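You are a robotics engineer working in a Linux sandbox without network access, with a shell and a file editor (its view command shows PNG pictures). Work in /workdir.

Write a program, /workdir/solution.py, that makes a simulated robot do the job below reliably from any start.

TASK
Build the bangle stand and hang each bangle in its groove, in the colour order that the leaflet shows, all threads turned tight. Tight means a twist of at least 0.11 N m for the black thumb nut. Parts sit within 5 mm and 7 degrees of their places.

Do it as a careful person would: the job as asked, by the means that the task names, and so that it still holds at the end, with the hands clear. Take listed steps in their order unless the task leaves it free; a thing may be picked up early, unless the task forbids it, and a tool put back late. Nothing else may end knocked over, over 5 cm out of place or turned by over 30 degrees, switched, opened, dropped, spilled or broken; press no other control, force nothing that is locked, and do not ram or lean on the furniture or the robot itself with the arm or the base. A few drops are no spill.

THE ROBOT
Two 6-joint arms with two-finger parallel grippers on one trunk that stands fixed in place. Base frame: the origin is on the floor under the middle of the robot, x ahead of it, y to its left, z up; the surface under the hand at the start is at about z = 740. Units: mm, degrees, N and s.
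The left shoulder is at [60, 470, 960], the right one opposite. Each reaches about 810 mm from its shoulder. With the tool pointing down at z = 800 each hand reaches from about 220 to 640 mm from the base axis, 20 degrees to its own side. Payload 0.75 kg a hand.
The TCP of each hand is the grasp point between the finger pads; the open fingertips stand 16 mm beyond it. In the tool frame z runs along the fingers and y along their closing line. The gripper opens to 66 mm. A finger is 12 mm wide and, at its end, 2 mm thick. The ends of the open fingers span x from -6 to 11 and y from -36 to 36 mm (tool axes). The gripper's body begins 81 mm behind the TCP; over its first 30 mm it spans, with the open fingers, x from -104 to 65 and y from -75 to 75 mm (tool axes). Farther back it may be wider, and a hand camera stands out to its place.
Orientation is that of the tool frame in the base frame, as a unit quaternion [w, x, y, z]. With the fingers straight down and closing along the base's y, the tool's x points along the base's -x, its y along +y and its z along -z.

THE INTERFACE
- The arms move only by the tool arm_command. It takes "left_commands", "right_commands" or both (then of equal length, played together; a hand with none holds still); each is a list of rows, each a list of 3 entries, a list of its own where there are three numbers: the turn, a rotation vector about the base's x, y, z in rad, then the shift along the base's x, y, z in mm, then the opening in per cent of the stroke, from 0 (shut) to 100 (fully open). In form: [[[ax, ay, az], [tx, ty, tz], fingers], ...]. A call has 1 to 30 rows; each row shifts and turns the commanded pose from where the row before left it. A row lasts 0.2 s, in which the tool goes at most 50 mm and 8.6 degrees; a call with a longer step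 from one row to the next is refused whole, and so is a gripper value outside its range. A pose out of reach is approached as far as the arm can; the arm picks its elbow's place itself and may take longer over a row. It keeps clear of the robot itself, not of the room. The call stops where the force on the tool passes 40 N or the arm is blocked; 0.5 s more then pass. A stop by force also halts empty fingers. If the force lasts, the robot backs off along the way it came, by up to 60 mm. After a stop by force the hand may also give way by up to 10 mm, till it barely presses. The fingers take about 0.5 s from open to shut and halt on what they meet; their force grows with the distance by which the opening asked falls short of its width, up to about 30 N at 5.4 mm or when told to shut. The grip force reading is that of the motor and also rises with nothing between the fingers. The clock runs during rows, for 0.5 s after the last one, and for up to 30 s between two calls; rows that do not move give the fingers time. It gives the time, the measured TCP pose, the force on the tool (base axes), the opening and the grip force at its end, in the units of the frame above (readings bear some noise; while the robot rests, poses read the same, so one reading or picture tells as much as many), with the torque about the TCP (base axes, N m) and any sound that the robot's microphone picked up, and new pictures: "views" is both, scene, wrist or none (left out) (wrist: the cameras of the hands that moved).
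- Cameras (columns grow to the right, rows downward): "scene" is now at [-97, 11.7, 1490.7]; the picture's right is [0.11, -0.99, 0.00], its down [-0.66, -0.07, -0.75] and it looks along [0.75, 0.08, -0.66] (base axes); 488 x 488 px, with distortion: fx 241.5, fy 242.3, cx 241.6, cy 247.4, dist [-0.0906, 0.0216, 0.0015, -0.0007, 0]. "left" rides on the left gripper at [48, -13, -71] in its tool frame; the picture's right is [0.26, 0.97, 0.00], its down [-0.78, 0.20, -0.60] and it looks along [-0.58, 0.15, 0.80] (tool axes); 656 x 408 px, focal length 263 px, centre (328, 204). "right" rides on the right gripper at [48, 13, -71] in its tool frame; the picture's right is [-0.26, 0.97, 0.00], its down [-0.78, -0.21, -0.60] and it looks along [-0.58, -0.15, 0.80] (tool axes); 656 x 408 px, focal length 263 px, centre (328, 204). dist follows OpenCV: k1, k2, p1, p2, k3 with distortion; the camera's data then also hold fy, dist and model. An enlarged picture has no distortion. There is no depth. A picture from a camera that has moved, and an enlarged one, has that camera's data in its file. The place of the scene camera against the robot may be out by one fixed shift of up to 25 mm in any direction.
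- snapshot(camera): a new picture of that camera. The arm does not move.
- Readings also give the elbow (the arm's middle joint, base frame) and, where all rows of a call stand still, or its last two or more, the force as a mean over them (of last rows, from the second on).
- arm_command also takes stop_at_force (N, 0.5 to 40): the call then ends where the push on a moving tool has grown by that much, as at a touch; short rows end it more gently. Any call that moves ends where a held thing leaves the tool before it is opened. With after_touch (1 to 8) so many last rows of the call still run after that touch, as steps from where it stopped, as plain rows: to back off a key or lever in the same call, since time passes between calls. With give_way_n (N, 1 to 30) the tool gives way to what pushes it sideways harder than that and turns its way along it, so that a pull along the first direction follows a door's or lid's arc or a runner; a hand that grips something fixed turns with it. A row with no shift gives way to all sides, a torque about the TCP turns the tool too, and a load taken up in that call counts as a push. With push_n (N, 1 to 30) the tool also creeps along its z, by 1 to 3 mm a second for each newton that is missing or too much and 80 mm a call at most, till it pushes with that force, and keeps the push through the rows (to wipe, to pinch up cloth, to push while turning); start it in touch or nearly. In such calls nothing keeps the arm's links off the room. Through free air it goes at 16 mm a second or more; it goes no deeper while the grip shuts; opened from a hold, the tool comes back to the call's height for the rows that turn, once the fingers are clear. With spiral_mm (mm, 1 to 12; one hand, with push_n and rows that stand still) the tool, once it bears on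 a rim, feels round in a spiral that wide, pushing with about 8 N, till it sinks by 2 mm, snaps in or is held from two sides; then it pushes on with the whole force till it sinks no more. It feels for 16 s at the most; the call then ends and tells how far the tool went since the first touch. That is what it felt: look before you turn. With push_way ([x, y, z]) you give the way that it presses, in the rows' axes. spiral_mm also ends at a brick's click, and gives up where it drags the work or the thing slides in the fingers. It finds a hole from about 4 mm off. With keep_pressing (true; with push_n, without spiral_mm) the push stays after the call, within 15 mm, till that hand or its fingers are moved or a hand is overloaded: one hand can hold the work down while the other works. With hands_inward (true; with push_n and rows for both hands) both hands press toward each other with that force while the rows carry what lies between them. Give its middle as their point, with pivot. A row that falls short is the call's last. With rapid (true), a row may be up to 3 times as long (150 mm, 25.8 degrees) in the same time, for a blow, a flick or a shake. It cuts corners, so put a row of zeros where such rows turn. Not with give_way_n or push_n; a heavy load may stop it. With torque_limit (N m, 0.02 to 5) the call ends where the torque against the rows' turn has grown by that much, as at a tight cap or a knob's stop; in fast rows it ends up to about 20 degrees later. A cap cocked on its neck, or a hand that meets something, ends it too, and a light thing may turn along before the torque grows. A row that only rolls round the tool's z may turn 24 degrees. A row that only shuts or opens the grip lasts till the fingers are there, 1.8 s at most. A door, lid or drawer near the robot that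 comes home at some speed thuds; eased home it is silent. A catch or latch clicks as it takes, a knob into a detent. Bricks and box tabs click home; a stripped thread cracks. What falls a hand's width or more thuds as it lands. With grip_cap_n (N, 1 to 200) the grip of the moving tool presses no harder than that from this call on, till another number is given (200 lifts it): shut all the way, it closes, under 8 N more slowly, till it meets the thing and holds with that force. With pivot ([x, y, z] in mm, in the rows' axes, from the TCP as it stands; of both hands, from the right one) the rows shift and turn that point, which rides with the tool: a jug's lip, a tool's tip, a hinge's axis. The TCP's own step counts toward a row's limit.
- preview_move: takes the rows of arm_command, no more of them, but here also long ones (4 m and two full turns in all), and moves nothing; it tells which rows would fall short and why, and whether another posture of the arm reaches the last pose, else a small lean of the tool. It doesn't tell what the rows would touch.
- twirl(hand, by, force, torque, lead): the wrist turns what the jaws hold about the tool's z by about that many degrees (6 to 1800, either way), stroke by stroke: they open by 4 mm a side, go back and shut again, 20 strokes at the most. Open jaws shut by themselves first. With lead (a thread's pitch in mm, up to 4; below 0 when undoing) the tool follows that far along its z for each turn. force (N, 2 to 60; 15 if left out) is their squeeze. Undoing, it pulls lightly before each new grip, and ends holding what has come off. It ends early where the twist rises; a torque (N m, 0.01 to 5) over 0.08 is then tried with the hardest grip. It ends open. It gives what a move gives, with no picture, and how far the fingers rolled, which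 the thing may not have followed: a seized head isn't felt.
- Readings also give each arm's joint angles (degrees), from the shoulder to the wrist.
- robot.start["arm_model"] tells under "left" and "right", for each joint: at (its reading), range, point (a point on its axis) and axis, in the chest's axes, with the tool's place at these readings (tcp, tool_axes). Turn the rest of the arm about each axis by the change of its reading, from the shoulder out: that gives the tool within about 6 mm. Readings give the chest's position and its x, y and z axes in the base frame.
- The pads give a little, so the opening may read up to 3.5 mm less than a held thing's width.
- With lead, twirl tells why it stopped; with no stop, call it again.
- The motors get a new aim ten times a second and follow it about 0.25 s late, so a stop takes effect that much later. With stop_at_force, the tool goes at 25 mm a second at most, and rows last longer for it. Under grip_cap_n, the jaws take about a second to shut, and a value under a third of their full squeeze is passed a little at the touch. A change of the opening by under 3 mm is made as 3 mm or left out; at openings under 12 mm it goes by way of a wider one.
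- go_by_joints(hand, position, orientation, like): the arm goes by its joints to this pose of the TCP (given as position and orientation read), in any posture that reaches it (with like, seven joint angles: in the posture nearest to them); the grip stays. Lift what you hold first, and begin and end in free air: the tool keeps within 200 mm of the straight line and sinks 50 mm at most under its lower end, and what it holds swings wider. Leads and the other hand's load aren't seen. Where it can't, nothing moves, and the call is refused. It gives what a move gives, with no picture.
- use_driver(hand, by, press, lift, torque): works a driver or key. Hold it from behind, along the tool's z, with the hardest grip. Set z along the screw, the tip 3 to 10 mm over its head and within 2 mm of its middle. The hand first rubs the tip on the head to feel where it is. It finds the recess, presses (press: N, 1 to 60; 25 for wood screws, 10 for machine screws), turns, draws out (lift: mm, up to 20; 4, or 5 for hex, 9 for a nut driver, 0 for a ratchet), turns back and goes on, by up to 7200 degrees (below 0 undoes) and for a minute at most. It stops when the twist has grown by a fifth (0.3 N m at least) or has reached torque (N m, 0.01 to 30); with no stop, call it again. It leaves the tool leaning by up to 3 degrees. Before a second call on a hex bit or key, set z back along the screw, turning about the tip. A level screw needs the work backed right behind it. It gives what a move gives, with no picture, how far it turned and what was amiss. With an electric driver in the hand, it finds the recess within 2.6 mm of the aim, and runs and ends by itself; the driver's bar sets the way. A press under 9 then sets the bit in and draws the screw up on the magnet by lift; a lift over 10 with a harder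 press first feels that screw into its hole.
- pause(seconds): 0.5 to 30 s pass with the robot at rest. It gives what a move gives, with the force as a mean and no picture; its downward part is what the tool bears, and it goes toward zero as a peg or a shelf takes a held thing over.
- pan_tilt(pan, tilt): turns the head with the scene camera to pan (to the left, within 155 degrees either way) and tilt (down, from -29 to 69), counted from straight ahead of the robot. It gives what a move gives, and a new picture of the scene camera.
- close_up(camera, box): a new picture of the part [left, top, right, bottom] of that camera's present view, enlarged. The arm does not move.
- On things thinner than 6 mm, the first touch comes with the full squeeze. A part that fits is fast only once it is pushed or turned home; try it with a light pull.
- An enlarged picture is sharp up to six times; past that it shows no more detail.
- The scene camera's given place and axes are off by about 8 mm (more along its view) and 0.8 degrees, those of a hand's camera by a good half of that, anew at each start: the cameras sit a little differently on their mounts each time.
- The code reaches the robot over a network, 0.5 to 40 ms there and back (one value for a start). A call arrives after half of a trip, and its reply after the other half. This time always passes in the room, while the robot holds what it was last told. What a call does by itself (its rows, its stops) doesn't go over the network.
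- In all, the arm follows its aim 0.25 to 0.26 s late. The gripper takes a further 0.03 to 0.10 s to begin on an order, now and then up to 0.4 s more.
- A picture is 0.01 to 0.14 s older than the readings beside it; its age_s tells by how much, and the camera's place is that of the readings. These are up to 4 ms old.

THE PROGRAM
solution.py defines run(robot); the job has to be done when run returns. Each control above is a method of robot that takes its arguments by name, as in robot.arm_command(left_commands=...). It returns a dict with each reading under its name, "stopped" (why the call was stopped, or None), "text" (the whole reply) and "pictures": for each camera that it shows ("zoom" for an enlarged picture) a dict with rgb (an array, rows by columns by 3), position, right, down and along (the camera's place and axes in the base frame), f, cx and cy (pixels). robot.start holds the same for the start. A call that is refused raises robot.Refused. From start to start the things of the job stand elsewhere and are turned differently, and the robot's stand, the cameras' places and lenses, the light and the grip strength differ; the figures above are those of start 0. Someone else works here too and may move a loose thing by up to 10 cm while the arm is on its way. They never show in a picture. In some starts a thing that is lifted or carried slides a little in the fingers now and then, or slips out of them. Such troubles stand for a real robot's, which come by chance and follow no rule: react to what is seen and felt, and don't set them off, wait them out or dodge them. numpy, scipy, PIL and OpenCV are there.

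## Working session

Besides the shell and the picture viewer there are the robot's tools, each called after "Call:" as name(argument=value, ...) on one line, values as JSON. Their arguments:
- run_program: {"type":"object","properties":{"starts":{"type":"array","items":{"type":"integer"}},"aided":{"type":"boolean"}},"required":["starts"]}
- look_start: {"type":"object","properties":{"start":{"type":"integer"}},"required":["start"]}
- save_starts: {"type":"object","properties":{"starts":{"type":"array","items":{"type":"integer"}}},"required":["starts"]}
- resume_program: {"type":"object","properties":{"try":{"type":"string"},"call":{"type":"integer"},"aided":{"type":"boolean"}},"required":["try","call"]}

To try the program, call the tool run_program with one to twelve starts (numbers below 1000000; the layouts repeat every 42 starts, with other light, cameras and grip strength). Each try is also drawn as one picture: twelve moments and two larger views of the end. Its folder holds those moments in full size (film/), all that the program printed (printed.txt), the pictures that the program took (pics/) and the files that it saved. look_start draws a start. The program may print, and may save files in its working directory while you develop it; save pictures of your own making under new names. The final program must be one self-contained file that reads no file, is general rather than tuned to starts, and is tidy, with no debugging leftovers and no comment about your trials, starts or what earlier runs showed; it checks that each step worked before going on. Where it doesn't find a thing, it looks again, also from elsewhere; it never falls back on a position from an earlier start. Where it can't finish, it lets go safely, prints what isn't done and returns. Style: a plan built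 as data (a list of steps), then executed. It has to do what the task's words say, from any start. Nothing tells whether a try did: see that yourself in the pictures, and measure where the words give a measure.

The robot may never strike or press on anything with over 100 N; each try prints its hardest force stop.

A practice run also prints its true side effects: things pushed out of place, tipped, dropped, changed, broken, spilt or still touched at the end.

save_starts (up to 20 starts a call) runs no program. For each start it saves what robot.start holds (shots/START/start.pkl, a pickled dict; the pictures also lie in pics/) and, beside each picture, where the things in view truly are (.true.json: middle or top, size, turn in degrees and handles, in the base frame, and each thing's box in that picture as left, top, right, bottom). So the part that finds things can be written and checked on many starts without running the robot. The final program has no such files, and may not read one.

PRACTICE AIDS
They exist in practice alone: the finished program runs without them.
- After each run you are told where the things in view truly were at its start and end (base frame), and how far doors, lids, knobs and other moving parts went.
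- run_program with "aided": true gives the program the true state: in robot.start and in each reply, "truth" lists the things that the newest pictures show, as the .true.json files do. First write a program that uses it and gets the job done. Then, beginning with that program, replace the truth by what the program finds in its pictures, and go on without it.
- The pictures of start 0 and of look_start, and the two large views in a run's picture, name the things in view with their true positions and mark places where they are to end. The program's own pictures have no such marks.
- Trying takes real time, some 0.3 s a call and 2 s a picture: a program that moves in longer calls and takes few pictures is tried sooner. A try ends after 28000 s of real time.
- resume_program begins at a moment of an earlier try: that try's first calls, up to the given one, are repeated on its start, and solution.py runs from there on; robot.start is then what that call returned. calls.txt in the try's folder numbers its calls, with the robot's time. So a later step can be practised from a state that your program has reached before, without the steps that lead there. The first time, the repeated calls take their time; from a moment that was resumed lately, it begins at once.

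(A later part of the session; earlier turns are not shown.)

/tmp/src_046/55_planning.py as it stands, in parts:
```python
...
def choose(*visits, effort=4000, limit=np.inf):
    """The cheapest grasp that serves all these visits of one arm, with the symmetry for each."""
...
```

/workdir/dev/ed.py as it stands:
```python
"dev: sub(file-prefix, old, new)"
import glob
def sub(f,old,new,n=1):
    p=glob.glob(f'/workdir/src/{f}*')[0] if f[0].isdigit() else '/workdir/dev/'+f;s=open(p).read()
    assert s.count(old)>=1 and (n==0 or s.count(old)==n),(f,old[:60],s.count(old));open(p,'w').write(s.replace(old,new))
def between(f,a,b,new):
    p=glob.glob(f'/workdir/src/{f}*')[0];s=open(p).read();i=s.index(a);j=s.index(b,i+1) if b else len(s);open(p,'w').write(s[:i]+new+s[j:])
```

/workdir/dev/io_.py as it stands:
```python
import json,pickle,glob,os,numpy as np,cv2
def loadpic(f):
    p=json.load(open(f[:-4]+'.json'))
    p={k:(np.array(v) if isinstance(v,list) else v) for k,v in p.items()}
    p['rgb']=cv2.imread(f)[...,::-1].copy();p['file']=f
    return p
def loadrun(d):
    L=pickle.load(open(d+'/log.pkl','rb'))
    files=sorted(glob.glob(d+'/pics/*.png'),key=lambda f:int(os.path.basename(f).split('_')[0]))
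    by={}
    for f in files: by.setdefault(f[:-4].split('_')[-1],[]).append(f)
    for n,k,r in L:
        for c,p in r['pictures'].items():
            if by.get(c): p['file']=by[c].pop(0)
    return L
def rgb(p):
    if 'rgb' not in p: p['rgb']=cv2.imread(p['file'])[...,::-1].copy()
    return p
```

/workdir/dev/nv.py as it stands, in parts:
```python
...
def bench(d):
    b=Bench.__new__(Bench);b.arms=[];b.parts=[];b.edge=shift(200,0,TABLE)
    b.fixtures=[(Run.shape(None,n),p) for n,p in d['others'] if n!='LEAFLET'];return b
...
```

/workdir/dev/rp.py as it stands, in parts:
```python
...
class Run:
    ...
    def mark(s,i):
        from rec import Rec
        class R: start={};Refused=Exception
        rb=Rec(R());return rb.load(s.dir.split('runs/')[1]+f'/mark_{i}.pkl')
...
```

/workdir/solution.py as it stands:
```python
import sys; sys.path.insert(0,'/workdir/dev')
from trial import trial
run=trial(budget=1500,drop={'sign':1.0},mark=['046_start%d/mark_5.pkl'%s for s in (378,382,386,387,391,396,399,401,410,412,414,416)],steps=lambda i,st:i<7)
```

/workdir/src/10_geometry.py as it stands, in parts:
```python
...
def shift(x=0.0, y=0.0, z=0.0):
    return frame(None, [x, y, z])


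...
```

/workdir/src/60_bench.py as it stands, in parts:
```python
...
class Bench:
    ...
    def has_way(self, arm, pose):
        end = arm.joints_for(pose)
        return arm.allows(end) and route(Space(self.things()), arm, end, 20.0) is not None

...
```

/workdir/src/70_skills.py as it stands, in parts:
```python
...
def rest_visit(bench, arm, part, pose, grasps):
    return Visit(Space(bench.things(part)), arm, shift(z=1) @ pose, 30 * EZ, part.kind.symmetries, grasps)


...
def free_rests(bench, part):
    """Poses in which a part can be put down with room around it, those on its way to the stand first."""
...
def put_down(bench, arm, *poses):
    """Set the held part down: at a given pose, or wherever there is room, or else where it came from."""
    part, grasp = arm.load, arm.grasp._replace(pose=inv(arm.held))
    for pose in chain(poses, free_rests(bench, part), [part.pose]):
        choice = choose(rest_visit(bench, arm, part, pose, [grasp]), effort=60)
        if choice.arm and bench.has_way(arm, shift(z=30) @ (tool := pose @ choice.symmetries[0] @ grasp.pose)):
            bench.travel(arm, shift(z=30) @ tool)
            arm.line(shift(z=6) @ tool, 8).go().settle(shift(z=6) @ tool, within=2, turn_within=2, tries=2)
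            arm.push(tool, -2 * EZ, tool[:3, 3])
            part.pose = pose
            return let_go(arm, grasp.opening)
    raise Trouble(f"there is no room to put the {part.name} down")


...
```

```bash
cd /workdir; cat src/50_robot.py
```

```text
# --------------------------------------------------------- arms and cameras

STICK = rad([0.27, 0.62, 0.3, 0.15, 0.12, 0.3])      # the lag that it takes to move each joint
SAG = rad([0, -0.18, -0.07, -0.8, -1.2, 0])          # the lag that each N m of gravity adds
STIFFNESS = np.array([43, 280, 230, 50, 42, 10.4])   # N m per rad
FULL_OPENING, FULL_GRIP = 66.0, 200.0


def limited(info, noise):
    """The information that is left of a measurement once noise of this covariance is added."""
    return info @ np.linalg.inv(np.eye(len(info)) + noise @ info)


def window(camera, pose, points, margin):
    """The box of a camera's plain picture that holds these points, in the picture's own proportions."""
    local = put(inv(pose), points)
    flat = local[:, :2] / np.maximum(local[:, 2:], 1)
    k1, k2 = camera.get("dist", (0, 0))[:2]
    r2 = np.minimum((flat ** 2).sum(1, keepdims=True), 2)
    pixels = camera["f"] * flat * (1 + k1 * r2 + k2 * r2 ** 2) + [camera["cx"], camera["cy"]]
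    size = np.array(camera["rgb"].shape[1::-1], float)
    low, high = np.clip(pixels.min(0), 0, size), np.clip(pixels.max(0), 0, size)
    pad = 2 * margin * camera["f"] / max(np.median(local[:, 2]), 30)
    half = size / 2 * np.clip(((high - low + pad) / size).max(), 1 / 6, 1)
    middle = np.clip((low + high) / 2, half, size - half)
    return [float(v) for v in np.clip(np.r_[middle - half, middle + half], 0, np.tile(size, 2))]


class Head:
    """The scene camera. It stays still and fixes the frame in which all places are told."""

    def __init__(self, robot):
        self.robot, self.camera = robot, robot.start["pictures"]["scene"]
        self.pose, self.white = camera_pose(self.camera), white_point(self.camera["rgb"])

    def look(self, points, margin=25.0):
        reply = self.robot.close_up(camera="scene", box=window(self.camera, self.pose, points, margin))
        return View(reply["pictures"]["zoom"], self.pose, self.white)


class Arm:
    """One arm with its camera. Poses are true ones: the readings, corrected by what the camera has shown.

    Motions are queued by line, follow and jaws, and run by go.
    """

    def __init__(self, robot, hand, arms):
        self.robot, self.hand, self.arms = robot, hand, arms
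        self.error, self.error_cov, self.sights = NO_ERROR.copy(), np.diag(ERROR_SD ** 2), []
        self.camera = robot.start["pictures"][hand]
        self.white = white_point(self.camera["rgb"])
        self.opening, self.squeeze, self.lean, self.rows = FULL_OPENING, FULL_GRIP, np.zeros(6), []
        self.load, self.held, self.grasp = None, None, None
        self.goal, self.failures = IDENTITY, []
        self.read(robot.start)
        self.mount = frame((inv(self.reading) @ camera_pose(self.camera))[:3, :3], [47.8, 12.8 * SIDE[hand], -70.7])
        self.command = self.sent = self.aim(self.q, 0)

    def read(self, reply):
        w, x, y, z = reply[self.hand + "_orientation"]
        self.q = self.end = rad(np.delete(reply[self.hand + "_joint angles"], 2))
        told = frame(Rotation.from_quat([x, y, z, w]).as_matrix(), reply[self.hand + "_position"])
        self.reading = frame(blend(told, links(self.hand, self.q)[-1], 0.5)[:3, :3], told[:3, 3])
        self.width = reply[self.hand + "_width"]

    def corrected(self, q, reading):
        return self.links_at(q)[-1] @ inv(links(self.hand, q)[-1]) @ reading

    def links_at(self, q):
        return true_links(self.hand, q, self.error)

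    @property
    def pose(self):
        return self.corrected(self.q, self.reading)

    @property
    def shoulder(self):
        return SHOULDER[self.hand] + self.error[6:9]

    def true_mount(self):
        return self.mount @ frame(rot(self.error[19:22]), self.error[22:25])

    def bodies(self, q=None, width=None):
        """The fingers, palm, forearm and upper arm as (shape, pose) pairs: now, or at other joint angles."""
        frames = self.links_at(self.q if q is None else q)
        tool = self.pose if q is None else frames[-1]
        return [(fingers(round(width or self.width)), tool), (PALM[self.hand], tool),
                (ARM_LINK, frames[2]), (ARM_LINK, frames[1])]

    def joints_for(self, pose):
        """The readings at which the tool truly is at this pose; None if it cannot get there."""
        reading = frame(pose[:3, :3], pose[:3, 3] - self.error[6:9] - 25 * unit(pose[:3, 3] - self.shoulder))
        for _ in range(4):
            q = solve_joints(self.hand, reading)
            if q is None:
                return None
            reading = reading @ inv(self.links_at(q)[-1]) @ pose
        return solve_joints(self.hand, reading)

    def allows(self, q, spare=0.0):
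        """Whether joint angles are within their range by some degrees, and keep the hand off the robot's deck."""
        if q is None or (q < JOINT_RANGE[:, 0] + rad(spare)).any() or (q > JOINT_RANGE[:, 1] - rad(spare)).any():
            return False
        return (put(links(self.hand, q)[-1], HAND_POINTS[self.hand])[:, ::2] - DECK).max(1).min() > 3 * spare

    def deck_edge(self):
        """The true x of the deck's edge, between the arms."""
        q = solve_joints(self.hand, tool_pose([240, 0, 860]))
        return DECK[0] + (self.links_at(q)[-1] - links(self.hand, q)[-1])[0, 3]

    def slopes(self, q, point):
        """The twist at a point for a unit turn of each joint."""
        axes, origins = joint_axes(self.hand, self.links_at(q))
        return np.c_[axes, np.cross(axes, point - origins)].T

    # The camera

    def look(self, points=None, margin=15.0):
        if points is None:
            picture = self.robot.snapshot(camera=self.hand)["pictures"][self.hand]
        else:
            area = window(self.camera, self.pose @ self.true_mount(), points, margin)
            picture = self.robot.close_up(camera=self.hand, box=area)["pictures"]["zoom"]
        view = View(picture, self.pose @ self.true_mount(), self.white)
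        view.cover(fingers(round(self.width)), self.pose, 2.0)
        return view

    def sight_fingers(self):
        """Learn how the camera sits on the hand from views of the fingertips against a light ground."""
        for opening in (FULL_OPENING, 26):
            width = self.jaws(opening).go().width
            self.fit_fingers(self.look(put(self.pose, [[3, -width / 2, 12], [3, width / 2, 12]]), 16), width)
        self.jaws(FULL_OPENING).go()

    def fit_fingers(self, view, width):
        view.pose, view.blind[:] = self.true_mount(), 0
        tips = Shape(Skin([finger(side, width, 18) for side in (-1, 1)], is_dark, DARK_HUE))
        starts = [shift(*depth * unit(tips.middle - view.eye)) for depth in (-6, 0, 6)]
        starts = [shift(*put(slide_onto(tips, start, view, 90), tips.middle) - tips.middle) for start in starts]
        guesses = [Guess(tips, start, spread(0.5, 5), view.eye).fit([view], (), (8, 5, 3, 2, 1)) for start in starts]
        guess = max(guesses, key=lambda guess: guess.share)
        if guess.share > 0.7:
            self.sights.append((None, None, inv(guess.pose) @ view.pose, limited(guess.info, spread(0.15, 0.15))))
            self.calibrate()

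    def camera_slopes(self, q, reading):
        """The camera's pose (in the tool's frame, if q is None) and its twist for a unit of each error."""
        if q is None:
            camera = self.true_mount()
            return camera, np.c_[np.zeros((6, 19)), np.kron(np.eye(2), camera[:3, :3])]
        camera, frames = self.corrected(q, reading) @ self.true_mount(), self.links_at(q)
        joints = self.slopes(q, camera[:3, 3]).T
        base = np.c_[np.eye(3), np.cross(np.eye(3), camera[:3, 3] - frames[0][:3, 3])]
        slides = [np.r_[0, 0, 0, way] for way in (EX, EY, EZ, frames[1][:3, 2], frames[2][:3, 2], frames[4][:3, 2])]
        sags = joints[1:] * gravity_torque(self.hand, q)[1:, None]
        return camera, np.vstack([joints, slides[:3], base[:2], slides[3:], sags,
                                  np.kron(np.eye(2), camera[:3, :3].T)]).T

    def sight(self, shape, pose, others=()):
        """Learn the arm's errors from a view of a shape whose pose is known. Returns whether it was seen."""
        noise, (_, slopes) = spread(0.06, 0.35), self.camera_slopes(self.q, self.reading)
        prior = slopes @ self.error_cov @ slopes.T + noise
        doubt = self.camera["f"] * np.sqrt(np.trace(prior[:3, :3]) + np.trace(prior[3:, 3:]) / 200 ** 2)
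        view = self.look() if doubt > 6 else self.look(put(pose, shape.corners), 20)
        starts = [pose]
        if doubt > 6:
            way = unit(put(pose, shape.middle) - view.eye)
            starts = (slide_onto(shape, shift(*depth * way) @ turn_about(view.eye, rad(roll) * way) @ pose, view,
                                 min(90, 2.5 * doubt)) for depth, roll in product((0, -20, 20), (0, -4, 4)))
        reaches = (24, 12, 6, 4, 3) if doubt > 6 else (14, 7, 4, 3)
        guess = best_fit((Guess(shape, start, 2 * prior, view.eye).fit([view], others, reaches)
                          for start in starts), 0.95)
        if guess.count < 60 or guess.share < 0.82:
            return False
        motion = pose @ inv(guess.pose)
        turn = np.kron(np.eye(2), motion[:3, :3])
        self.sights.append((self.q, self.reading, motion @ view.pose, limited(turn @ guess.info @ turn.T, noise)))
        self.calibrate()
        return True

    def calibrate(self):
        for _ in range(3):
            total, push = np.diag(ERROR_SD ** -2), -self.error / ERROR_SD ** 2
            for q, reading, measured, info in self.sights:
                camera, slopes = self.camera_slopes(q, reading)
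                miss = twist(measured @ inv(camera), camera[:3, 3])
                weight = info / max(1.0, np.sqrt(abs(miss @ info @ miss) / 16))
                total, push = total + slopes.T @ weight @ slopes, push + slopes.T @ weight @ miss
            self.error = self.error + np.linalg.solve(total, push)
        self.error_cov = np.linalg.inv(total)

    # Motion

    def aim(self, q, lean):
        """The command that brings the soft joints to rest at q, each pulled the way that lean says."""
        return links(self.hand, q + SAG * gravity_torque(self.hand, q) + STICK * lean)[-1]

    def towards(self, command, rapid=False):
        """Queue the rows that take the command there."""
        start, (distance, angle) = self.command, apart(self.command, command)
        parts = int(max(distance / 49, angle / 8.5) / (3 if rapid else 1)) + 1
        for part in range(1, parts + 1):
            pose = blend(start, command, part / parts)
            self.rows.append([rotvec(pose @ inv(self.command)).tolist(), (pose - self.command)[:3, 3].tolist(),
                              100 * self.opening / FULL_OPENING])
            self.command = pose
        return self

    def follow(self, path, rapid=False):
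        for q in path:
            self.lean = np.clip((q - self.end) / rad(0.12), -1, 1)
            self.end = q
            self.towards(self.aim(q, self.lean), rapid)
        return self

    def line(self, pose, step=20.0):
        """Queue a straight line; where it leaves the arm's reach, the joints turn evenly instead."""
        here = self.links_at(self.end)[-1]
        distance, angle = apart(here, pose)
        count = int(max(distance / step, angle / min(6.5, step / 2))) + 1
        path = [self.joints_for(blend(here, pose, i / count)) for i in range(1, count + 1)]
        if not self.allows(path[-1]):
            self.cancel()
            raise Trouble(f"the {self.hand} arm cannot reach {pose[:3, 3].round()}")
        if not all(self.allows(q) for q in path) or np.abs(np.diff([self.end] + path, axis=0)).max() > rad(25):
            path = np.linspace(self.end, path[-1], count + 1)[1:]
        return self.follow(path)

    def wait(self):
        return self.towards(self.command)

    def jaws(self, opening):
        self.opening = float(np.clip(opening, 0, FULL_OPENING))
        return self.wait()

    def go(self, free=True, **options):
        """Run the queue, and read both arms: an idle one creeps.

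        After a move through free air, the joints' lag tells where the command really is.
        """
        before, rows, self.rows = self.q, self.rows, []
        for start in range(0, len(rows), 30):
            reply = self.robot.arm_command(**{self.hand + "_commands": rows[start:start + 30]}, **options)
            for arm in self.arms:
                arm.read(reply)
            if reply["stopped"]:
                self.command = self.sent = self.reading
                raise Stopped(f"the {self.hand} arm was stopped: {reply['stopped']}")
            if "out of reach" in reply["text"]:
                self.command = self.sent = self.aim(self.q, 0)
                raise Trouble(f"the {self.hand} arm fell short of where it was sent")
        aimed = solve_joints(self.hand, self.command)
        if free and aimed is not None:
            lag = aimed - self.q - SAG * gravity_torque(self.hand, self.q)
            sliding = (np.abs(self.lean) == 1) & (np.abs(self.q - before) > rad(0.15))
            expected = np.where(sliding, STICK * self.lean, np.clip(lag, -STICK, STICK))
            self.command = links(self.hand, aimed - 0.6 * (lag - expected))[-1]
        self.sent, self.lean = self.command, np.zeros(6)
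        if self.load and not self.holds():
            raise Trouble(f"the {self.load.name} has slipped out of the {self.hand} hand")
        return self

    def holds(self):
        return self.opening == 0 and self.width > 2

    def cancel(self):
        self.rows, self.command, self.end = [], self.sent, self.q

    def relax(self):
        """Queue the command under which the arm rests where it is."""
        return self.towards(self.aim(self.q, 0))

    def push(self, pose, force, point):
        """Go to a pose, or press toward it with this force at a point."""
        q = self.joints_for(pose)
        if q is not None:
            strain = self.slopes(q, point)[3:].T @ force / 1000 / STIFFNESS
            self.towards(self.aim(q + strain, np.clip((q - self.q) / rad(0.12), -1, 1))).go(free=False)

    def settle(self, pose, point=None, within=0.8, turn_within=0.8, tries=6, weights=(1, 1, 1), free=True):
        """Nudge the sticking joints till a point that rides with the tool is where it is at this pose."""
        local, extra = np.zeros(3) if point is None else put(inv(pose), point), np.zeros(6)
        scale = np.r_[np.full(3, 1 / rad(turn_within)), 1.5 * np.array(weights) / within]
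        for attempt in range(tries + 1):
            here = self.pose
            miss = twist(pose @ inv(here), put(here, local))
            good = norm(miss[3:] * weights) < within and deg(norm(miss[:3])) < turn_within
            if good or attempt == tries:
                return good
            change, before = fewest_joints(self.slopes(self.q, put(here, local)) * scale[:, None], miss * scale), self.q
            self.lean = np.sign(change)
            self.towards(self.aim(self.q, self.lean))     # with the slack taken up, all joints set off together
            self.towards(self.aim(self.q + change + extra * (extra * change > 0), self.lean)).go(free)
            extra = (np.abs(self.q - before) < rad(0.05)) * (extra + np.clip(change, -rad(0.12), rad(0.12)))

    def grip(self, force=FULL_GRIP):
        """Shut the jaws, and tell how wide they stay."""
        options = {} if force == self.squeeze else {"grip_cap_n": force}
        self.squeeze = force
        return self.jaws(0).go(free=False, **options).width


def fewest_joints(slopes, miss):
    """The change of the joints that makes up for a miss; each joint that moves adds some scatter of its own."""
    options = []
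    for choice in range(1, 64):
        used, change = (choice >> np.arange(6)) & 1 == 1, np.zeros(6)
        part = slopes[:, used]
        change[used] = np.linalg.solve(part.T @ part + np.eye(used.sum()) / rad(3) ** 2, part.T @ miss)
        options.append((norm(slopes @ change - miss) ** 2 + norm(part * rad(0.1)) ** 2, change))
    return min(options, key=first)[1]
```

```bash
cd /workdir; cat > /tmp/e1.py <<'EOF'
from ed import *
sub('70','''    """Set the held part down: at a given pose, or wherever there is room, or else where it came from."""
    part, grasp = arm.load, arm.grasp._replace(pose=inv(arm.held))
    for pose in chain(poses, free_rests(bench, part), [part.pose]):
        choice = choose(rest_visit(bench, arm, part, pose, [grasp]), effort=60)
        if choice.arm and bench.has_way(arm, shift(z=30) @ (tool := pose @ choice.symmetries[0] @ grasp.pose)):
''','''    """Set the held part down: at a given pose, or wherever there is room, or else where it came from.

    If the hand is in the way everywhere, the part is let go a little higher.
    """
    part, grasp = arm.load, arm.grasp._replace(pose=inv(arm.held))
    for pose, spare in ((pose, shift(z=height)) for height in (0, 8, 20)
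                        for pose in chain(poses, free_rests(bench, part), [part.pose])):
        choice = choose(rest_visit(bench, arm, part, spare @ pose, [grasp]), effort=60)
        if choice.arm and bench.has_way(arm, shift(z=30) @ (tool := spare @ pose @ choice.symmetries[0] @ grasp.pose)):
''')
EOF
cp /tmp/e1.py dev/e1.py; /tmp/py e1.py; awk 'length>120' src/*.py | wc -l; cat > dev/t1.py <<'EOF'
from rp import *
import time
R=Run('047_start401')
b=R.mark(5)
print([ (a.hand,a.load) for a in b.arms])
EOF
/tmp/py t1.py; cat src/*.py > /tmp/sol.py; python -m pyflakes /tmp/sol.py 2>&1 | head; head -30 /tmp/sol.py
```

```text
0
[('left', None), ('right', None)]
python3.13: No module named pyflakes
"""Builds the bangle stand and hangs the bangles, by sight, with two soft arms."""

from collections import namedtuple
from contextlib import suppress
from functools import cached_property, lru_cache
from itertools import chain, combinations, islice, product, takewhile

import cv2
import numpy as np
from scipy import ndimage
from scipy.linalg import block_diag
from scipy.optimize import linear_sum_assignment
from scipy.sparse import csr_matrix
from scipy.sparse.csgraph import dijkstra
from scipy.spatial.transform import Rotation

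# ---------------------------------------------------------------- geometry

EX, EY, EZ = np.eye(3)
IDENTITY = np.eye(4)
rad, deg, norm = np.radians, np.degrees, np.linalg.norm


class Trouble(Exception):
    """A step did not work out."""


class Missing(Trouble):
    """A part has been looked for everywhere."""
```

```bash
cd /workdir; cat src/*.py > solution.py; rm -rf /tmp/src_048; cp -r src /tmp/src_048; python -c "
import solution; print(len(solution.PLAN))"; wc solution.py
```

```text
39
  2837  18214 145207 solution.py
```

Call:
run_program(starts=[420,423,427,430,434,437,441,444,448,451,455,458])

```text
start 420: the program ran to its end; ended at 1213 s after 1033 calls; force stops 0; side effects: none; picture: runs/048_start420/film.png
truly, at the start (base frame, mm): bangle stand foot middle [459.0, 92.0, 752.0], turned -87.0 degrees; price sign middle [526.0, -270.0, 772.0], turned -80.0 degrees; short post middle [528.0, 290.0, 801.0], turned -102.0 degrees; long velvet roll middle [319.0, 356.0, 764.0], turned 91.0 degrees; red bangle middle [426.0, -224.0, 777.0], turned -80.0 degrees; orange bangle middle [321.0, -156.0, 777.0], turned -80.0 degrees; yellow bangle middle [349.0, -322.0, 777.0], turned -80.0 degrees; green bangle middle [433.0, -265.0, 777.0], turned -80.0 degrees; middling post middle [556.0, 423.0, 826.0], turned -102.0 degrees; long velvet roll middle [409.0, 385.0, 764.0], turned -102.0 degrees; teal bangle middle [335.0, -239.0, 777.0], turned -80.0 degrees; blue bangle middle [412.0, -141.0, 777.0], turned -80.0 degrees; purple bangle middle [440.0, -307.0, 777.0], turned -80.0 degrees; pink bangle middle [328.0, -198.0, 777.0], turned -80.0 degrees; tall post middle [542.0, 356.0, 851.0], turned -102.0 degrees; short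 velvet roll middle [481.0, 319.0, 764.0], turned -108.0 degrees
truly, at the end (base frame, mm): bangle stand foot middle [389.0, 48.0, 752.0], turned -35.0 degrees; price sign middle [328.0, -38.0, 777.0], turned -36.0 degrees; short post middle [351.0, -5.0, 797.0], turned 54.0 degrees; long velvet roll middle [351.0, -5.0, 820.0], turned -37.0 degrees; red bangle middle [286.0, 44.0, 807.0], turned -35.0 degrees; orange bangle middle [316.0, 21.0, 807.0], turned -38.0 degrees; yellow bangle middle [386.0, -31.0, 807.0], turned -38.0 degrees; green bangle middle [417.0, -54.0, 807.0], turned -37.0 degrees; middling post middle [398.0, 60.0, 822.0], turned -126.0 degrees; long velvet roll middle [398.0, 60.0, 870.0], turned 144.0 degrees; teal bangle middle [333.0, 107.0, 857.0], turned -36.0 degrees; blue bangle middle [364.0, 84.0, 856.0], turned -36.0 degrees; purple bangle middle [432.0, 36.0, 857.0], turned -37.0 degrees; pink bangle middle [463.0, 13.0, 857.0], turned -38.0 degrees; tall post middle [444.0, 125.0, 847.0], turned 55.0 degrees; short velvet roll middle [444.0, 125.0, 920.0], turned 143.0 degrees
The stand is built and the bangles hang.

start 423: the program ran to its end; ended at 1241 s after 1138 calls; force stops 0; side effects: none; picture: runs/048_start423/film.png
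truly, at the start (base frame, mm): bangle stand foot middle [496.0, 130.0, 752.0], turned 95.0 degrees; price sign middle [584.0, -292.0, 772.0], turned -92.0 degrees; short post middle [599.0, 301.0, 801.0], turned -98.0 degrees; long velvet roll middle [394.0, 411.0, 764.0], turned 87.0 degrees; red bangle middle [494.0, -228.0, 777.0], turned -92.0 degrees; orange bangle middle [404.0, -142.0, 777.0], turned -92.0 degrees; yellow bangle middle [400.0, -310.0, 777.0], turned -92.0 degrees; green bangle middle [493.0, -270.0, 777.0], turned -92.0 degrees; middling post middle [617.0, 436.0, 826.0], turned -98.0 degrees; long velvet roll middle [473.0, 387.0, 764.0], turned -98.0 degrees; teal bangle middle [402.0, -226.0, 777.0], turned -92.0 degrees; blue bangle middle [496.0, -144.0, 777.0], turned -92.0 degrees; purple bangle middle [492.0, -312.0, 777.0], turned -92.0 degrees; pink bangle middle [403.0, -184.0, 777.0], turned -92.0 degrees; tall post middle [608.0, 369.0, 851.0], turned -98.0 degrees; short velvet roll middle [550.0, 309.0, 764.0], turned -95.0 degrees
truly, at the end (base frame, mm): bangle stand foot middle [388.0, 41.0, 752.0], turned -19.0 degrees; price sign middle [355.0, -59.0, 777.0], turned -19.0 degrees; short post middle [368.0, -21.0, 797.0], turned 160.0 degrees; long velvet roll middle [368.0, -21.0, 820.0], turned -19.0 degrees; red bangle middle [291.0, 5.0, 807.0], turned -19.0 degrees; orange bangle middle [327.0, -7.0, 807.0], turned -19.0 degrees; yellow bangle middle [408.0, -35.0, 807.0], turned -22.0 degrees; green bangle middle [445.0, -47.0, 807.0], turned -20.0 degrees; middling post middle [393.0, 55.0, 822.0], turned -109.0 degrees; long velvet roll middle [393.0, 55.0, 870.0], turned -19.0 degrees; teal bangle middle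 [316.0, 82.0, 857.0], turned -19.0 degrees; blue bangle middle [352.0, 69.0, 857.0], turned -19.0 degrees; purple bangle middle [435.0, 40.0, 857.0], turned -21.0 degrees; pink bangle middle [469.0, 28.0, 857.0], turned -21.0 degrees; tall post middle [419.0, 131.0, 847.0], turned -108.0 degrees; short velvet roll middle [419.0, 131.0, 920.0], turned -18.0 degrees
The stand is built and the bangles hang.

start 427: the program ran to its end; ended at 1345 s after 1187 calls; force stops 0; side effects: none; picture: runs/048_start427/film.png
truly, at the start (base frame, mm): bangle stand foot middle [595.0, 85.0, 752.0], turned 164.0 degrees; price sign middle [637.0, -267.0, 772.0], turned -81.0 degrees; short post middle [614.0, 306.0, 801.0], turned -97.0 degrees; long velvet roll middle [426.0, 398.0, 764.0], turned -97.0 degrees; red bangle middle [537.0, -219.0, 777.0], turned -81.0 degrees; orange bangle middle [434.0, -150.0, 777.0], turned -81.0 degrees; yellow bangle middle [459.0, -316.0, 777.0], turned -81.0 degrees; green bangle middle [544.0, -261.0, 777.0], turned -81.0 degrees; middling post middle [631.0, 441.0, 826.0], turned -97.0 degrees; long velvet roll middle [487.0, 391.0, 764.0], turned -97.0 degrees; teal bangle middle [446.0, -233.0, 777.0], turned -81.0 degrees; blue bangle middle [525.0, -136.0, 777.0], turned -81.0 degrees; purple bangle middle [550.0, -302.0, 777.0], turned -81.0 degrees; pink bangle middle [440.0, -192.0, 777.0], turned -81.0 degrees; tall post middle [622.0, 373.0, 851.0], turned -97.0 degrees; short velvet roll middle [552.0, 340.0, 764.0], turned 93.0 degrees
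truly, at the end (base frame, mm): bangle stand foot middle [420.0, 37.0, 752.0], turned -8.0 degrees; price sign middle [405.0, -67.0, 777.0], turned -8.0 degrees; short post middle [411.0, -28.0, 797.0], turned 171.0 degrees; long velvet roll middle [411.0, -28.0, 820.0], turned 172.0 degrees; red bangle middle [331.0, -16.0, 807.0], turned -9.0 degrees; orange bangle middle [370.0, -21.0, 807.0], turned -9.0 degrees; yellow bangle middle [454.0, -34.0, 807.0], turned -10.0 degrees; green bangle middle [491.0, -39.0, 807.0], turned -9.0 degrees; middling post middle [422.0, 52.0, 822.0], turned -98.0 degrees; long velvet roll middle [422.0, 52.0, 870.0], turned -9.0 degrees; teal bangle middle [343.0, 64.0, 857.0], turned -10.0 degrees; blue bangle middle [380.0, 58.0, 857.0], turned -9.0 degrees; purple bangle middle [465.0, 45.0, 857.0], turned 171.0 degrees; pink bangle middle [502.0, 39.0, 857.0], turned 171.0 degrees; tall post middle [434.0, 131.0, 847.0], turned -98.0 degrees; short velvet roll middle [434.0, 131.0, 920.0], turned 171.0 degrees
Trying to set the foot where both arms reach it: the left arm was stopped: stopped in row 2 (left hand): the held thing left the tool; the commanded pose is now the measured one
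The stand is built and the bangles hang.

start 430: the program ran to its end; ended at 1087 s after 1030 calls; force stops 0; side effects: none; picture: runs/048_start430/film.png
truly, at the start (base frame, mm): bangle stand foot middle [506.0, -86.0, 752.0], turned 26.0 degrees; price sign middle [594.0, -418.0, 772.0], turned -90.0 degrees; short post middle [603.0, 136.0, 801.0], turned -90.0 degrees; long velvet roll middle [358.0, 276.0, 760.0], turned -86.0 degrees; red bangle middle [502.0, -356.0, 777.0], turned -90.0 degrees; orange bangle middle [409.0, -273.0, 777.0], turned -90.0 degrees; yellow bangle middle [410.0, -441.0, 777.0], turned -90.0 degrees; green bangle middle [502.0, -398.0, 777.0], turned -90.0 degrees; middling post middle [603.0, 272.0, 826.0], turned -90.0 degrees; long velvet roll middle [467.0, 204.0, 764.0], turned -90.0 degrees; teal bangle middle [410.0, -357.0, 777.0], turned -90.0 degrees; blue bangle middle [501.0, -272.0, 777.0], turned -90.0 degrees; purple bangle middle [502.0, -440.0, 777.0], turned -90.0 degrees; pink bangle middle [409.0, -315.0, 777.0], turned -90.0 degrees; tall post middle [603.0, 204.0, 851.0], turned -90.0 degrees; short velvet roll middle [529.0, 204.0, 764.0], turned -90.0 degrees
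truly, at the end (base frame, mm): bangle stand foot middle [386.0, -44.0, 752.0], turned -11.0 degrees; price sign middle [366.0, -147.0, 777.0], turned -11.0 degrees; short post middle [374.0, -108.0, 797.0], turned 168.0 degrees; long velvet roll middle [389.0, -29.0, 870.0], turned 170.0 degrees; red bangle middle [296.0, -90.0, 807.0], turned -14.0 degrees; orange bangle middle [333.0, -98.0, 807.0], turned -13.0 degrees; yellow bangle middle [416.0, -117.0, 807.0], turned -14.0 degrees; green bangle middle [453.0, -126.0, 807.0], turned -14.0 degrees; middling post middle [389.0, -29.0, 822.0], turned -100.0 degrees; long velvet roll middle [374.0, -108.0, 820.0], turned -13.0 degrees; teal bangle middle [312.0, -16.0, 857.0], turned -8.0 degrees; blue bangle middle [349.0, -23.0, 857.0], turned -10.0 degrees; purple bangle middle [433.0, -37.0, 857.0], turned -10.0 degrees; pink bangle middle [468.0, -43.0, 857.0], turned -11.0 degrees; tall post middle [403.0, 49.0, 847.0], turned 169.0 degrees; short velvet roll middle [403.0, 49.0, 920.0], turned -9.0 degrees
Trying to set the foot where both arms reach it: something is in the way of the right hand
The stand is built and the bangles hang.

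start 434: the program ran to its end; ended at 1307 s after 1176 calls; force stops 0; side effects: none; picture: runs/048_start434/film.png
truly, at the start (base frame, mm): bangle stand foot middle [553.0, -17.0, 752.0], turned -8.0 degrees; price sign middle [611.0, -352.0, 772.0], turned -92.0 degrees; short post middle [628.0, 201.0, 801.0], turned -92.0 degrees; long velvet roll middle [419.0, 254.0, 764.0], turned -82.0 degrees; red bangle middle [522.0, -286.0, 777.0], turned -92.0 degrees; orange bangle middle [433.0, -198.0, 777.0], turned -92.0 degrees; yellow bangle middle [427.0, -366.0, 777.0], turned -92.0 degrees; green bangle middle [520.0, -328.0, 777.0], turned -92.0 degrees; middling post middle [633.0, 337.0, 826.0], turned -92.0 degrees; long velvet roll middle [495.0, 275.0, 764.0], turned -92.0 degrees; teal bangle middle [430.0, -282.0, 777.0], turned -92.0 degrees; blue bangle middle [525.0, -202.0, 777.0], turned -92.0 degrees; purple bangle middle [519.0, -370.0, 777.0], turned -92.0 degrees; pink bangle middle [432.0, -240.0, 777.0], turned -92.0 degrees; tall post middle [631.0, 269.0, 851.0], turned -92.0 degrees; short velvet roll middle [552.0, 344.0, 764.0], turned -90.0 degrees
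truly, at the end (base frame, mm): bangle stand foot middle [399.0, 6.0, 752.0], turned 1.0 degrees; price sign middle [401.0, -99.0, 777.0], turned 1.0 degrees; short post middle [400.0, -59.0, 797.0], turned -179.0 degrees; long velvet roll middle [401.0, -59.0, 820.0], turned 0.0 degrees; red bangle middle [321.0, -59.0, 807.0], turned -1.0 degrees; orange bangle middle [358.0, -59.0, 807.0], turned -1.0 degrees; yellow bangle middle [445.0, -59.0, 807.0], turned -1.0 degrees; green bangle middle [482.0, -59.0, 807.0], turned 0.0 degrees; middling post middle [399.0, 21.0, 822.0], turned -180.0 degrees; long velvet roll middle [399.0, 21.0, 870.0], turned 0.0 degrees; teal bangle middle [302.0, 21.0, 859.0], turned -2.0 degrees; blue bangle middle [340.0, 21.0, 859.0], turned -1.0 degrees; purple bangle middle [442.0, 21.0, 857.0], turned -180.0 degrees; pink bangle middle [479.0, 21.0, 857.0], turned -179.0 degrees; tall post middle [397.0, 101.0, 847.0], turned -90.0 degrees; short velvet roll middle [397.0, 101.0, 920.0], turned 0.0 degrees
The stand is built and the bangles hang.

start 437: the program ran to its end; ended at 1151 s after 1047 calls; force stops 0; side effects: none; picture: runs/048_start437/film.png
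truly, at the start (base frame, mm): bangle stand foot middle [529.0, 38.0, 752.0], turned -158.0 degrees; price sign middle [602.0, -331.0, 772.0], turned -81.0 degrees; short post middle [617.0, 249.0, 801.0], turned -97.0 degrees; long velvet roll middle [431.0, 413.0, 764.0], turned 84.0 degrees; red bangle middle [502.0, -284.0, 777.0], turned -81.0 degrees; orange bangle middle [398.0, -215.0, 777.0], turned -81.0 degrees; yellow bangle middle [424.0, -381.0, 777.0], turned -81.0 degrees; green bangle middle [508.0, -325.0, 777.0], turned -81.0 degrees; long velvet roll middle [491.0, 334.0, 764.0], turned -97.0 degrees; teal bangle middle [411.0, -298.0, 777.0], turned -81.0 degrees; blue bangle middle [489.0, -201.0, 777.0], turned -81.0 degrees; purple bangle middle [515.0, -367.0, 777.0], turned -81.0 degrees; pink bangle middle [404.0, -256.0, 777.0], turned -81.0 degrees; tall post middle [626.0, 317.0, 851.0], turned -97.0 degrees; short velvet roll middle [549.0, 380.0, 764.0], turned 76.0 degrees; white bangle middle [417.0, -339.0, 777.0], turned -81.0 degrees
truly, at the end (base frame, mm): bangle stand foot middle [403.0, 40.0, 752.0], turned -21.0 degrees; price sign middle [365.0, -58.0, 777.0], turned -21.0 degrees; short post middle [379.0, -21.0, 797.0], turned -112.0 degrees; long velvet roll middle [379.0, -21.0, 820.0], turned 157.0 degrees; red bangle middle [305.0, 11.0, 807.0], turned -24.0 degrees; orange bangle middle [340.0, -4.0, 807.0], turned -24.0 degrees; yellow bangle middle [419.0, -38.0, 807.0], turned -24.0 degrees; green bangle middle [453.0, -52.0, 807.0], turned -23.0 degrees; middling post middle [408.0, 54.0, 822.0], turned -111.0 degrees; long velvet roll middle [408.0, 54.0, 870.0], turned -21.0 degrees; teal bangle middle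 [334.0, 82.0, 857.0], turned -21.0 degrees; blue bangle middle [368.0, 69.0, 857.0], turned -21.0 degrees; purple bangle middle [449.0, 38.0, 857.0], turned -23.0 degrees; pink bangle middle [483.0, 25.0, 857.0], turned -22.0 degrees; tall post middle [437.0, 128.0, 847.0], turned 159.0 degrees; short velvet roll middle [437.0, 129.0, 920.0], turned -21.0 degrees
The stand is built and the bangles hang.

start 441: the program ran to its end; ended at 1256 s after 1122 calls; force stops 0; side effects: none; picture: runs/048_start441/film.png
truly, at the start (base frame, mm): bangle stand foot middle [510.0, 16.0, 752.0], turned 96.0 degrees; price sign middle [578.0, -287.0, 772.0], turned -95.0 degrees; short post middle [618.0, 316.0, 801.0], turned -79.0 degrees; long velvet roll middle [418.0, 257.0, 764.0], turned 85.0 degrees; red bangle middle [492.0, -218.0, 777.0], turned -95.0 degrees; orange bangle middle [407.0, -127.0, 777.0], turned -95.0 degrees; yellow bangle middle [393.0, -294.0, 777.0], turned -95.0 degrees; green bangle middle [488.0, -260.0, 777.0], turned -95.0 degrees; middling post middle [592.0, 449.0, 826.0], turned -79.0 degrees; long velvet roll middle [489.0, 331.0, 764.0], turned -80.0 degrees; teal bangle middle [400.0, -210.0, 777.0], turned -95.0 degrees; blue bangle middle [499.0, -134.0, 777.0], turned -95.0 degrees; purple bangle middle [485.0, -302.0, 777.0], turned -95.0 degrees; pink bangle middle [403.0, -168.0, 777.0], turned -95.0 degrees; tall post middle [605.0, 382.0, 851.0], turned -79.0 degrees; short velvet roll middle [532.0, 368.0, 764.0], turned -79.0 degrees
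truly, at the end (base frame, mm): bangle stand foot middle [439.0, 50.0, 752.0], turned -52.0 degrees; price sign middle [356.0, -15.0, 777.0], turned -52.0 degrees; short post middle [388.0, 10.0, 797.0], turned 129.0 degrees; long velvet roll middle [388.0, 10.0, 820.0], turned 127.0 degrees; red bangle middle [338.0, 76.0, 807.0], turned -52.0 degrees; orange bangle middle [361.0, 45.0, 807.0], turned -52.0 degrees; yellow bangle middle [413.0, -24.0, 807.0], turned -52.0 degrees; green bangle middle [436.0, -54.0, 807.0], turned -54.0 degrees; middling post middle [451.0, 59.0, 822.0], turned -52.0 degrees; long velvet roll middle [451.0, 59.0, 870.0], turned 128.0 degrees; teal bangle middle [400.0, 123.0, 857.0], turned -51.0 degrees; blue bangle middle [424.0, 93.0, 857.0], turned 128.0 degrees; purple bangle middle [478.0, 25.0, 857.0], turned -51.0 degrees; pink bangle middle [500.0, -4.0, 857.0], turned -50.0 degrees; tall post middle [514.0, 108.0, 847.0], turned -142.0 degrees; short velvet roll middle [514.0, 108.0, 920.0], turned -52.0 degrees
The stand is built and the bangles hang.

start 444: the program ran to its end; ended at 1237 s after 1159 calls; force stops 0; side effects: none; picture: runs/048_start444/film.png
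truly, at the start (base frame, mm): bangle stand foot middle [522.0, -47.0, 752.0], turned -96.0 degrees; price sign middle [586.0, -386.0, 772.0], turned -89.0 degrees; short post middle [595.0, 197.0, 801.0], turned -90.0 degrees; long velvet roll middle [375.0, 174.0, 764.0], turned 109.0 degrees; red bangle middle [493.0, -326.0, 777.0], turned -89.0 degrees; orange bangle middle [400.0, -243.0, 777.0], turned -89.0 degrees; yellow bangle middle [402.0, -411.0, 777.0], turned -89.0 degrees; green bangle middle [494.0, -368.0, 777.0], turned -89.0 degrees; middling post middle [595.0, 333.0, 826.0], turned -90.0 degrees; long velvet roll middle [432.0, 371.0, 764.0], turned 145.0 degrees; teal bangle middle [401.0, -327.0, 777.0], turned -89.0 degrees; blue bangle middle [492.0, -242.0, 777.0], turned -89.0 degrees; purple bangle middle [494.0, -410.0, 777.0], turned -89.0 degrees; pink bangle middle [400.0, -285.0, 777.0], turned -89.0 degrees; tall post middle [595.0, 265.0, 851.0], turned -90.0 degrees; short velvet roll middle [522.0, 153.0, 764.0], turned 102.0 degrees
truly, at the end (base frame, mm): bangle stand foot middle [385.0, -68.0, 752.0], turned -13.0 degrees; price sign middle [362.0, -170.0, 777.0], turned -13.0 degrees; short post middle [371.0, -132.0, 797.0], turned 166.0 degrees; long velvet roll middle [371.0, -132.0, 820.0], turned 164.0 degrees; red bangle middle [293.0, -110.0, 807.0], turned -16.0 degrees; orange bangle middle [330.0, -120.0, 807.0], turned -15.0 degrees; yellow bangle middle [412.0, -143.0, 807.0], turned -17.0 degrees; green bangle middle [449.0, -154.0, 807.0], turned -16.0 degrees; middling post middle [389.0, -54.0, 822.0], turned -13.0 degrees; long velvet roll middle [389.0, -54.0, 870.0], turned 166.0 degrees; teal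 bangle middle [311.0, -33.0, 857.0], turned -16.0 degrees; blue bangle middle [348.0, -43.0, 857.0], turned -15.0 degrees; purple bangle middle [430.0, -64.0, 857.0], turned -13.0 degrees; pink bangle middle [466.0, -74.0, 857.0], turned -15.0 degrees; tall post middle [406.0, 24.0, 847.0], turned -104.0 degrees; short velvet roll middle [406.0, 24.0, 920.0], turned 168.0 degrees
The stand is built and the bangles hang.

start 448: the program ran to its end; ended at 1093 s after 1026 calls; force stops 0; side effects: none; picture: runs/048_start448/film.png
truly, at the start (base frame, mm): bangle stand foot middle [418.0, -20.0, 752.0], turned -77.0 degrees; price sign middle [475.0, -339.0, 772.0], turned -95.0 degrees; short post middle [485.0, 239.0, 801.0], turned -102.0 degrees; long velvet roll middle [286.0, 400.0, 764.0], turned 80.0 degrees; red bangle middle [389.0, -269.0, 777.0], turned -95.0 degrees; orange bangle middle [305.0, -178.0, 777.0], turned -95.0 degrees; yellow bangle middle [290.0, -345.0, 777.0], turned -95.0 degrees; green bangle middle [386.0, -311.0, 777.0], turned -95.0 degrees; middling post middle [513.0, 372.0, 826.0], turned -102.0 degrees; long velvet roll middle [373.0, 345.0, 764.0], turned -108.0 degrees; teal bangle middle [298.0, -261.0, 777.0], turned -95.0 degrees; blue bangle middle [397.0, -186.0, 777.0], turned -95.0 degrees; purple bangle middle [382.0, -353.0, 777.0], turned -95.0 degrees; pink bangle middle [301.0, -220.0, 777.0], turned -95.0 degrees; tall post middle [499.0, 305.0, 851.0], turned -102.0 degrees; short velvet roll middle [431.0, 246.0, 764.0], turned -88.0 degrees
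truly, at the end (base frame, mm): bangle stand foot middle [384.0, 35.0, 752.0], turned -30.0 degrees; price sign middle [331.0, -56.0, 777.0], turned -30.0 degrees; short post middle [351.0, -21.0, 797.0], turned 59.0 degrees; long velvet roll middle [392.0, 48.0, 870.0], turned 150.0 degrees; red bangle middle [284.0, 20.0, 807.0], turned -32.0 degrees; orange bangle middle [314.0, 2.0, 807.0], turned -33.0 degrees; yellow bangle middle [388.0, -45.0, 807.0], turned -33.0 degrees; green bangle middle [420.0, -64.0, 807.0], turned -33.0 degrees; middling post middle [392.0, 48.0, 822.0], turned -120.0 degrees; long velvet roll middle [351.0, -21.0, 820.0], turned 148.0 degrees; teal bangle middle [323.0, 87.0, 857.0], turned -29.0 degrees; blue bangle middle [355.0, 69.0, 857.0], turned -28.0 degrees; purple bangle middle [430.0, 26.0, 857.0], turned -33.0 degrees; pink bangle middle [463.0, 7.0, 857.0], turned -30.0 degrees; tall post middle [432.0, 117.0, 847.0], turned 149.0 degrees; short velvet roll middle [432.0, 117.0, 920.0], turned -30.0 degrees
The stand is built and the bangles hang.

start 451: the program ran to its end; ended at 1285 s after 1040 calls; force stops 0; side effects: none; picture: runs/048_start451/film.png
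truly, at the start (base frame, mm): bangle stand foot middle [548.0, 72.0, 752.0], turned -95.0 degrees; price sign middle [640.0, -291.0, 772.0], turned -89.0 degrees; short post middle [656.0, 298.0, 801.0], turned -93.0 degrees; long velvet roll middle [413.0, 349.0, 760.0], turned -98.0 degrees; red bangle middle [548.0, -230.0, 777.0], turned -89.0 degrees; orange bangle middle [454.0, -147.0, 777.0], turned -89.0 degrees; yellow bangle middle [457.0, -315.0, 777.0], turned -89.0 degrees; green bangle middle [548.0, -272.0, 777.0], turned -89.0 degrees; long velvet roll middle [524.0, 374.0, 764.0], turned -93.0 degrees; teal bangle middle [456.0, -231.0, 777.0], turned -89.0 degrees; blue bangle middle [546.0, -146.0, 777.0], turned -89.0 degrees; purple bangle middle [549.0, -314.0, 777.0], turned -89.0 degrees; pink bangle middle [455.0, -189.0, 777.0], turned -89.0 degrees; tall post middle [660.0, 366.0, 851.0], turned -93.0 degrees; short velvet roll middle [583.0, 343.0, 764.0], turned 76.0 degrees; white bangle middle [456.0, -273.0, 777.0], turned -89.0 degrees
truly, at the end (base frame, mm): bangle stand foot middle [458.0, 72.0, 752.0], turned -35.0 degrees; price sign middle [398.0, -14.0, 777.0], turned -35.0 degrees; short post middle [420.0, 19.0, 797.0], turned -125.0 degrees; long velvet roll middle [466.0, 85.0, 870.0], turned 145.0 degrees; red bangle middle [354.0, 64.0, 807.0], turned -34.0 degrees; orange bangle middle [386.0, 43.0, 807.0], turned -34.0 degrees; yellow bangle middle [457.0, -6.0, 807.0], turned -35.0 degrees; green bangle middle [487.0, -26.0, 807.0], turned -35.0 degrees; middling post middle [466.0, 85.0, 822.0], turned -125.0 degrees; long velvet roll middle [420.0, 19.0, 820.0], turned -34.0 degrees; teal bangle middle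 [399.0, 131.0, 857.0], turned -33.0 degrees; blue bangle middle [431.0, 109.0, 857.0], turned -34.0 degrees; purple bangle middle [502.0, 60.0, 857.0], turned -36.0 degrees; pink bangle middle [533.0, 39.0, 857.0], turned -36.0 degrees; tall post middle [512.0, 150.0, 847.0], turned -125.0 degrees; short velvet roll middle [512.0, 150.0, 920.0], turned -35.0 degrees
Trying to put the low nut in its place: the nut cannot be taken where it lies
Trying to put the low nut in its place: the nut cannot be taken where it lies
Trying to put the low nut in its place: the nut cannot be taken where it lies
Trying to put the low nut in its place: the nut cannot be taken where it lies
Trying to put the low nut in its place: the nut cannot be taken where it lies
Trying to put the low nut in its place: the nut cannot be taken where it lies
Trying to put the low nut in its place: the nut cannot be taken where it lies
Trying to put the low nut in its place: the nut cannot be taken where it lies
Trying to put the low nut in its place: the nut cannot be taken where it lies
Trying to put the low nut in its place: the nut cannot be taken where it lies
Trying to put the low nut in its place: the nut cannot be taken where it lies
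Trying to put the low nut in its place: the nut cannot be taken where it lies
Not done: put the low nut in its place; turn the low nut tight

start 455: the program ran to its end; ended at 1306 s after 1142 calls; force stops 0; side effects: none; picture: runs/048_start455/film.png
truly, at the start (base frame, mm): bangle stand foot middle [558.0, 53.0, 752.0], turned -79.0 degrees; price sign middle [642.0, -269.0, 772.0], turned -89.0 degrees; short post middle [633.0, 311.0, 801.0], turned -98.0 degrees; long velvet roll middle [397.0, 402.0, 760.0], turned 84.0 degrees; red bangle middle [549.0, -209.0, 777.0], turned -89.0 degrees; orange bangle middle [455.0, -128.0, 777.0], turned -89.0 degrees; yellow bangle middle [459.0, -296.0, 777.0], turned -89.0 degrees; green bangle middle [550.0, -251.0, 777.0], turned -89.0 degrees; middling post middle [651.0, 446.0, 826.0], turned -98.0 degrees; long velvet roll middle [530.0, 483.0, 764.0], turned -97.0 degrees; teal bangle middle [457.0, -212.0, 777.0], turned -89.0 degrees; blue bangle middle [547.0, -125.0, 777.0], turned -89.0 degrees; purple bangle middle [551.0, -293.0, 777.0], turned -89.0 degrees; pink bangle middle [456.0, -170.0, 777.0], turned -89.0 degrees; tall post middle [642.0, 378.0, 851.0], turned -98.0 degrees; short velvet roll middle [569.0, 388.0, 764.0], turned -98.0 degrees
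truly, at the end (base frame, mm): bangle stand foot middle [447.0, 74.0, 752.0], turned -26.0 degrees; price sign middle [400.0, -20.0, 777.0], turned -27.0 degrees; short post middle [418.0, 15.0, 797.0], turned 153.0 degrees; long velvet roll middle [453.0, 87.0, 870.0], turned -25.0 degrees; red bangle middle [345.0, 52.0, 807.0], turned -25.0 degrees; orange bangle middle [378.0, 35.0, 807.0], turned -25.0 degrees; yellow bangle middle [454.0, -3.0, 807.0], turned -26.0 degrees; green bangle middle [489.0, -21.0, 807.0], turned -28.0 degrees; middling post middle [453.0, 87.0, 822.0], turned -117.0 degrees; long velvet roll middle [417.0, 15.0, 820.0], turned 153.0 degrees; teal bangle middle [378.0, 122.0, 857.0], turned -23.0 degrees; blue bangle middle [413.0, 106.0, 857.0], turned -24.0 degrees; purple bangle middle [490.0, 70.0, 857.0], turned -25.0 degrees; pink bangle middle [528.0, 52.0, 857.0], turned -27.0 degrees; tall post middle [489.0, 159.0, 847.0], turned -116.0 degrees; short velvet roll middle [489.0, 159.0, 920.0], turned -26.0 degrees
Trying to put the middle roll in its place: the left arm was stopped: stopped in row 1 (left hand): the held thing left the tool; the commanded pose is now the measured one
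The stand is built and the bangles hang.

start 458: the program ran to its end; ended at 1246 s after 1158 calls; force stops 0; side effects: none; picture: runs/048_start458/film.png
truly, at the start (base frame, mm): bangle stand foot middle [534.0, -45.0, 752.0], turned -90.0 degrees; price sign middle [563.0, -387.0, 772.0], turned -93.0 degrees; short post middle [598.0, 191.0, 801.0], turned -88.0 degrees; long velvet roll middle [353.0, 176.0, 762.0], turned -55.0 degrees; red bangle middle [476.0, -320.0, 777.0], turned -93.0 degrees; orange bangle middle [389.0, -230.0, 777.0], turned -93.0 degrees; yellow bangle middle [379.0, -398.0, 777.0], turned -93.0 degrees; green bangle middle [473.0, -362.0, 777.0], turned -93.0 degrees; middling post middle [594.0, 327.0, 826.0], turned -88.0 degrees; long velvet roll middle [460.0, 255.0, 764.0], turned -88.0 degrees; teal bangle middle [384.0, -314.0, 777.0], turned -93.0 degrees; blue bangle middle [480.0, -236.0, 777.0], turned -93.0 degrees; purple bangle middle [471.0, -403.0, 777.0], turned -93.0 degrees; pink bangle middle [386.0, -272.0, 777.0], turned -93.0 degrees; tall post middle [596.0, 259.0, 851.0], turned -88.0 degrees; short velvet roll middle [522.0, 257.0, 764.0], turned -88.0 degrees
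truly, at the end (base frame, mm): bangle stand foot middle [381.0, -50.0, 752.0], turned -5.0 degrees; price sign middle [372.0, -155.0, 777.0], turned -5.0 degrees; short post middle [376.0, -115.0, 797.0], turned 175.0 degrees; long velvet roll middle [382.0, -35.0, 870.0], turned -4.0 degrees; red bangle middle [296.0, -107.0, 807.0], turned -7.0 degrees; orange bangle middle [332.0, -111.0, 807.0], turned -6.0 degrees; yellow bangle middle [418.0, -119.0, 807.0], turned -7.0 degrees; green bangle middle [456.0, -123.0, 807.0], turned -6.0 degrees; middling post middle [382.0, -35.0, 822.0], turned -94.0 degrees; long velvet roll middle [376.0, -115.0, 820.0], turned -6.0 degrees; teal bangle middle [301.0, -29.0, 857.0], turned -5.0 degrees; blue bangle middle [339.0, -32.0, 857.0], turned -4.0 degrees; purple bangle middle [423.0, -38.0, 857.0], turned -3.0 degrees; pink bangle middle [463.0, -41.0, 857.0], turned -6.0 degrees; tall post middle [388.0, 44.0, 847.0], turned -94.0 degrees; short velvet roll middle [388.0, 44.0, 920.0], turned -3.0 degrees
The stand is built and the bangles hang.
```

```bash
cd /workdir; ls runs/048_start434 runs/048_start434/film; ls runs/048_start434/pics | wc -l; cat runs/048_start434/printed.txt | head; cat runs/048_start434/pics/$(ls runs/048_start434/pics | grep json | tail -1); ls runs/048_start434/pics | sort -n | tail -8
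```

```text
runs/048_start434:
calls.txt
film
film.png
pics
printed.txt
solution.py

runs/048_start434/film:
00_0s.png
01_50s.png
02_88s.png
03_141s.png
04_220s.png
05_307s.png
06_480s.png
07_623s.png
08_768s.png
09_951s.png
10_1113s.png
11_1307s.png
972
The stand is built and the bangles hang.
{"position": [387.0, -308.1, 929.8], "right": [0.2917, 0.9564, -0.0081], "down": [0.7573, -0.2258, 0.6129], "along": [0.5844, -0.1848, -0.7901], "f": 596.4, "cx": 344.2, "cy": 440.8, "age_s": 0.105}1233_zoom.json
1233_zoom.png
1234_zoom.json
1234_zoom.png
1235_zoom.json
1235_zoom.png
1236_zoom.json
1236_zoom.png
```

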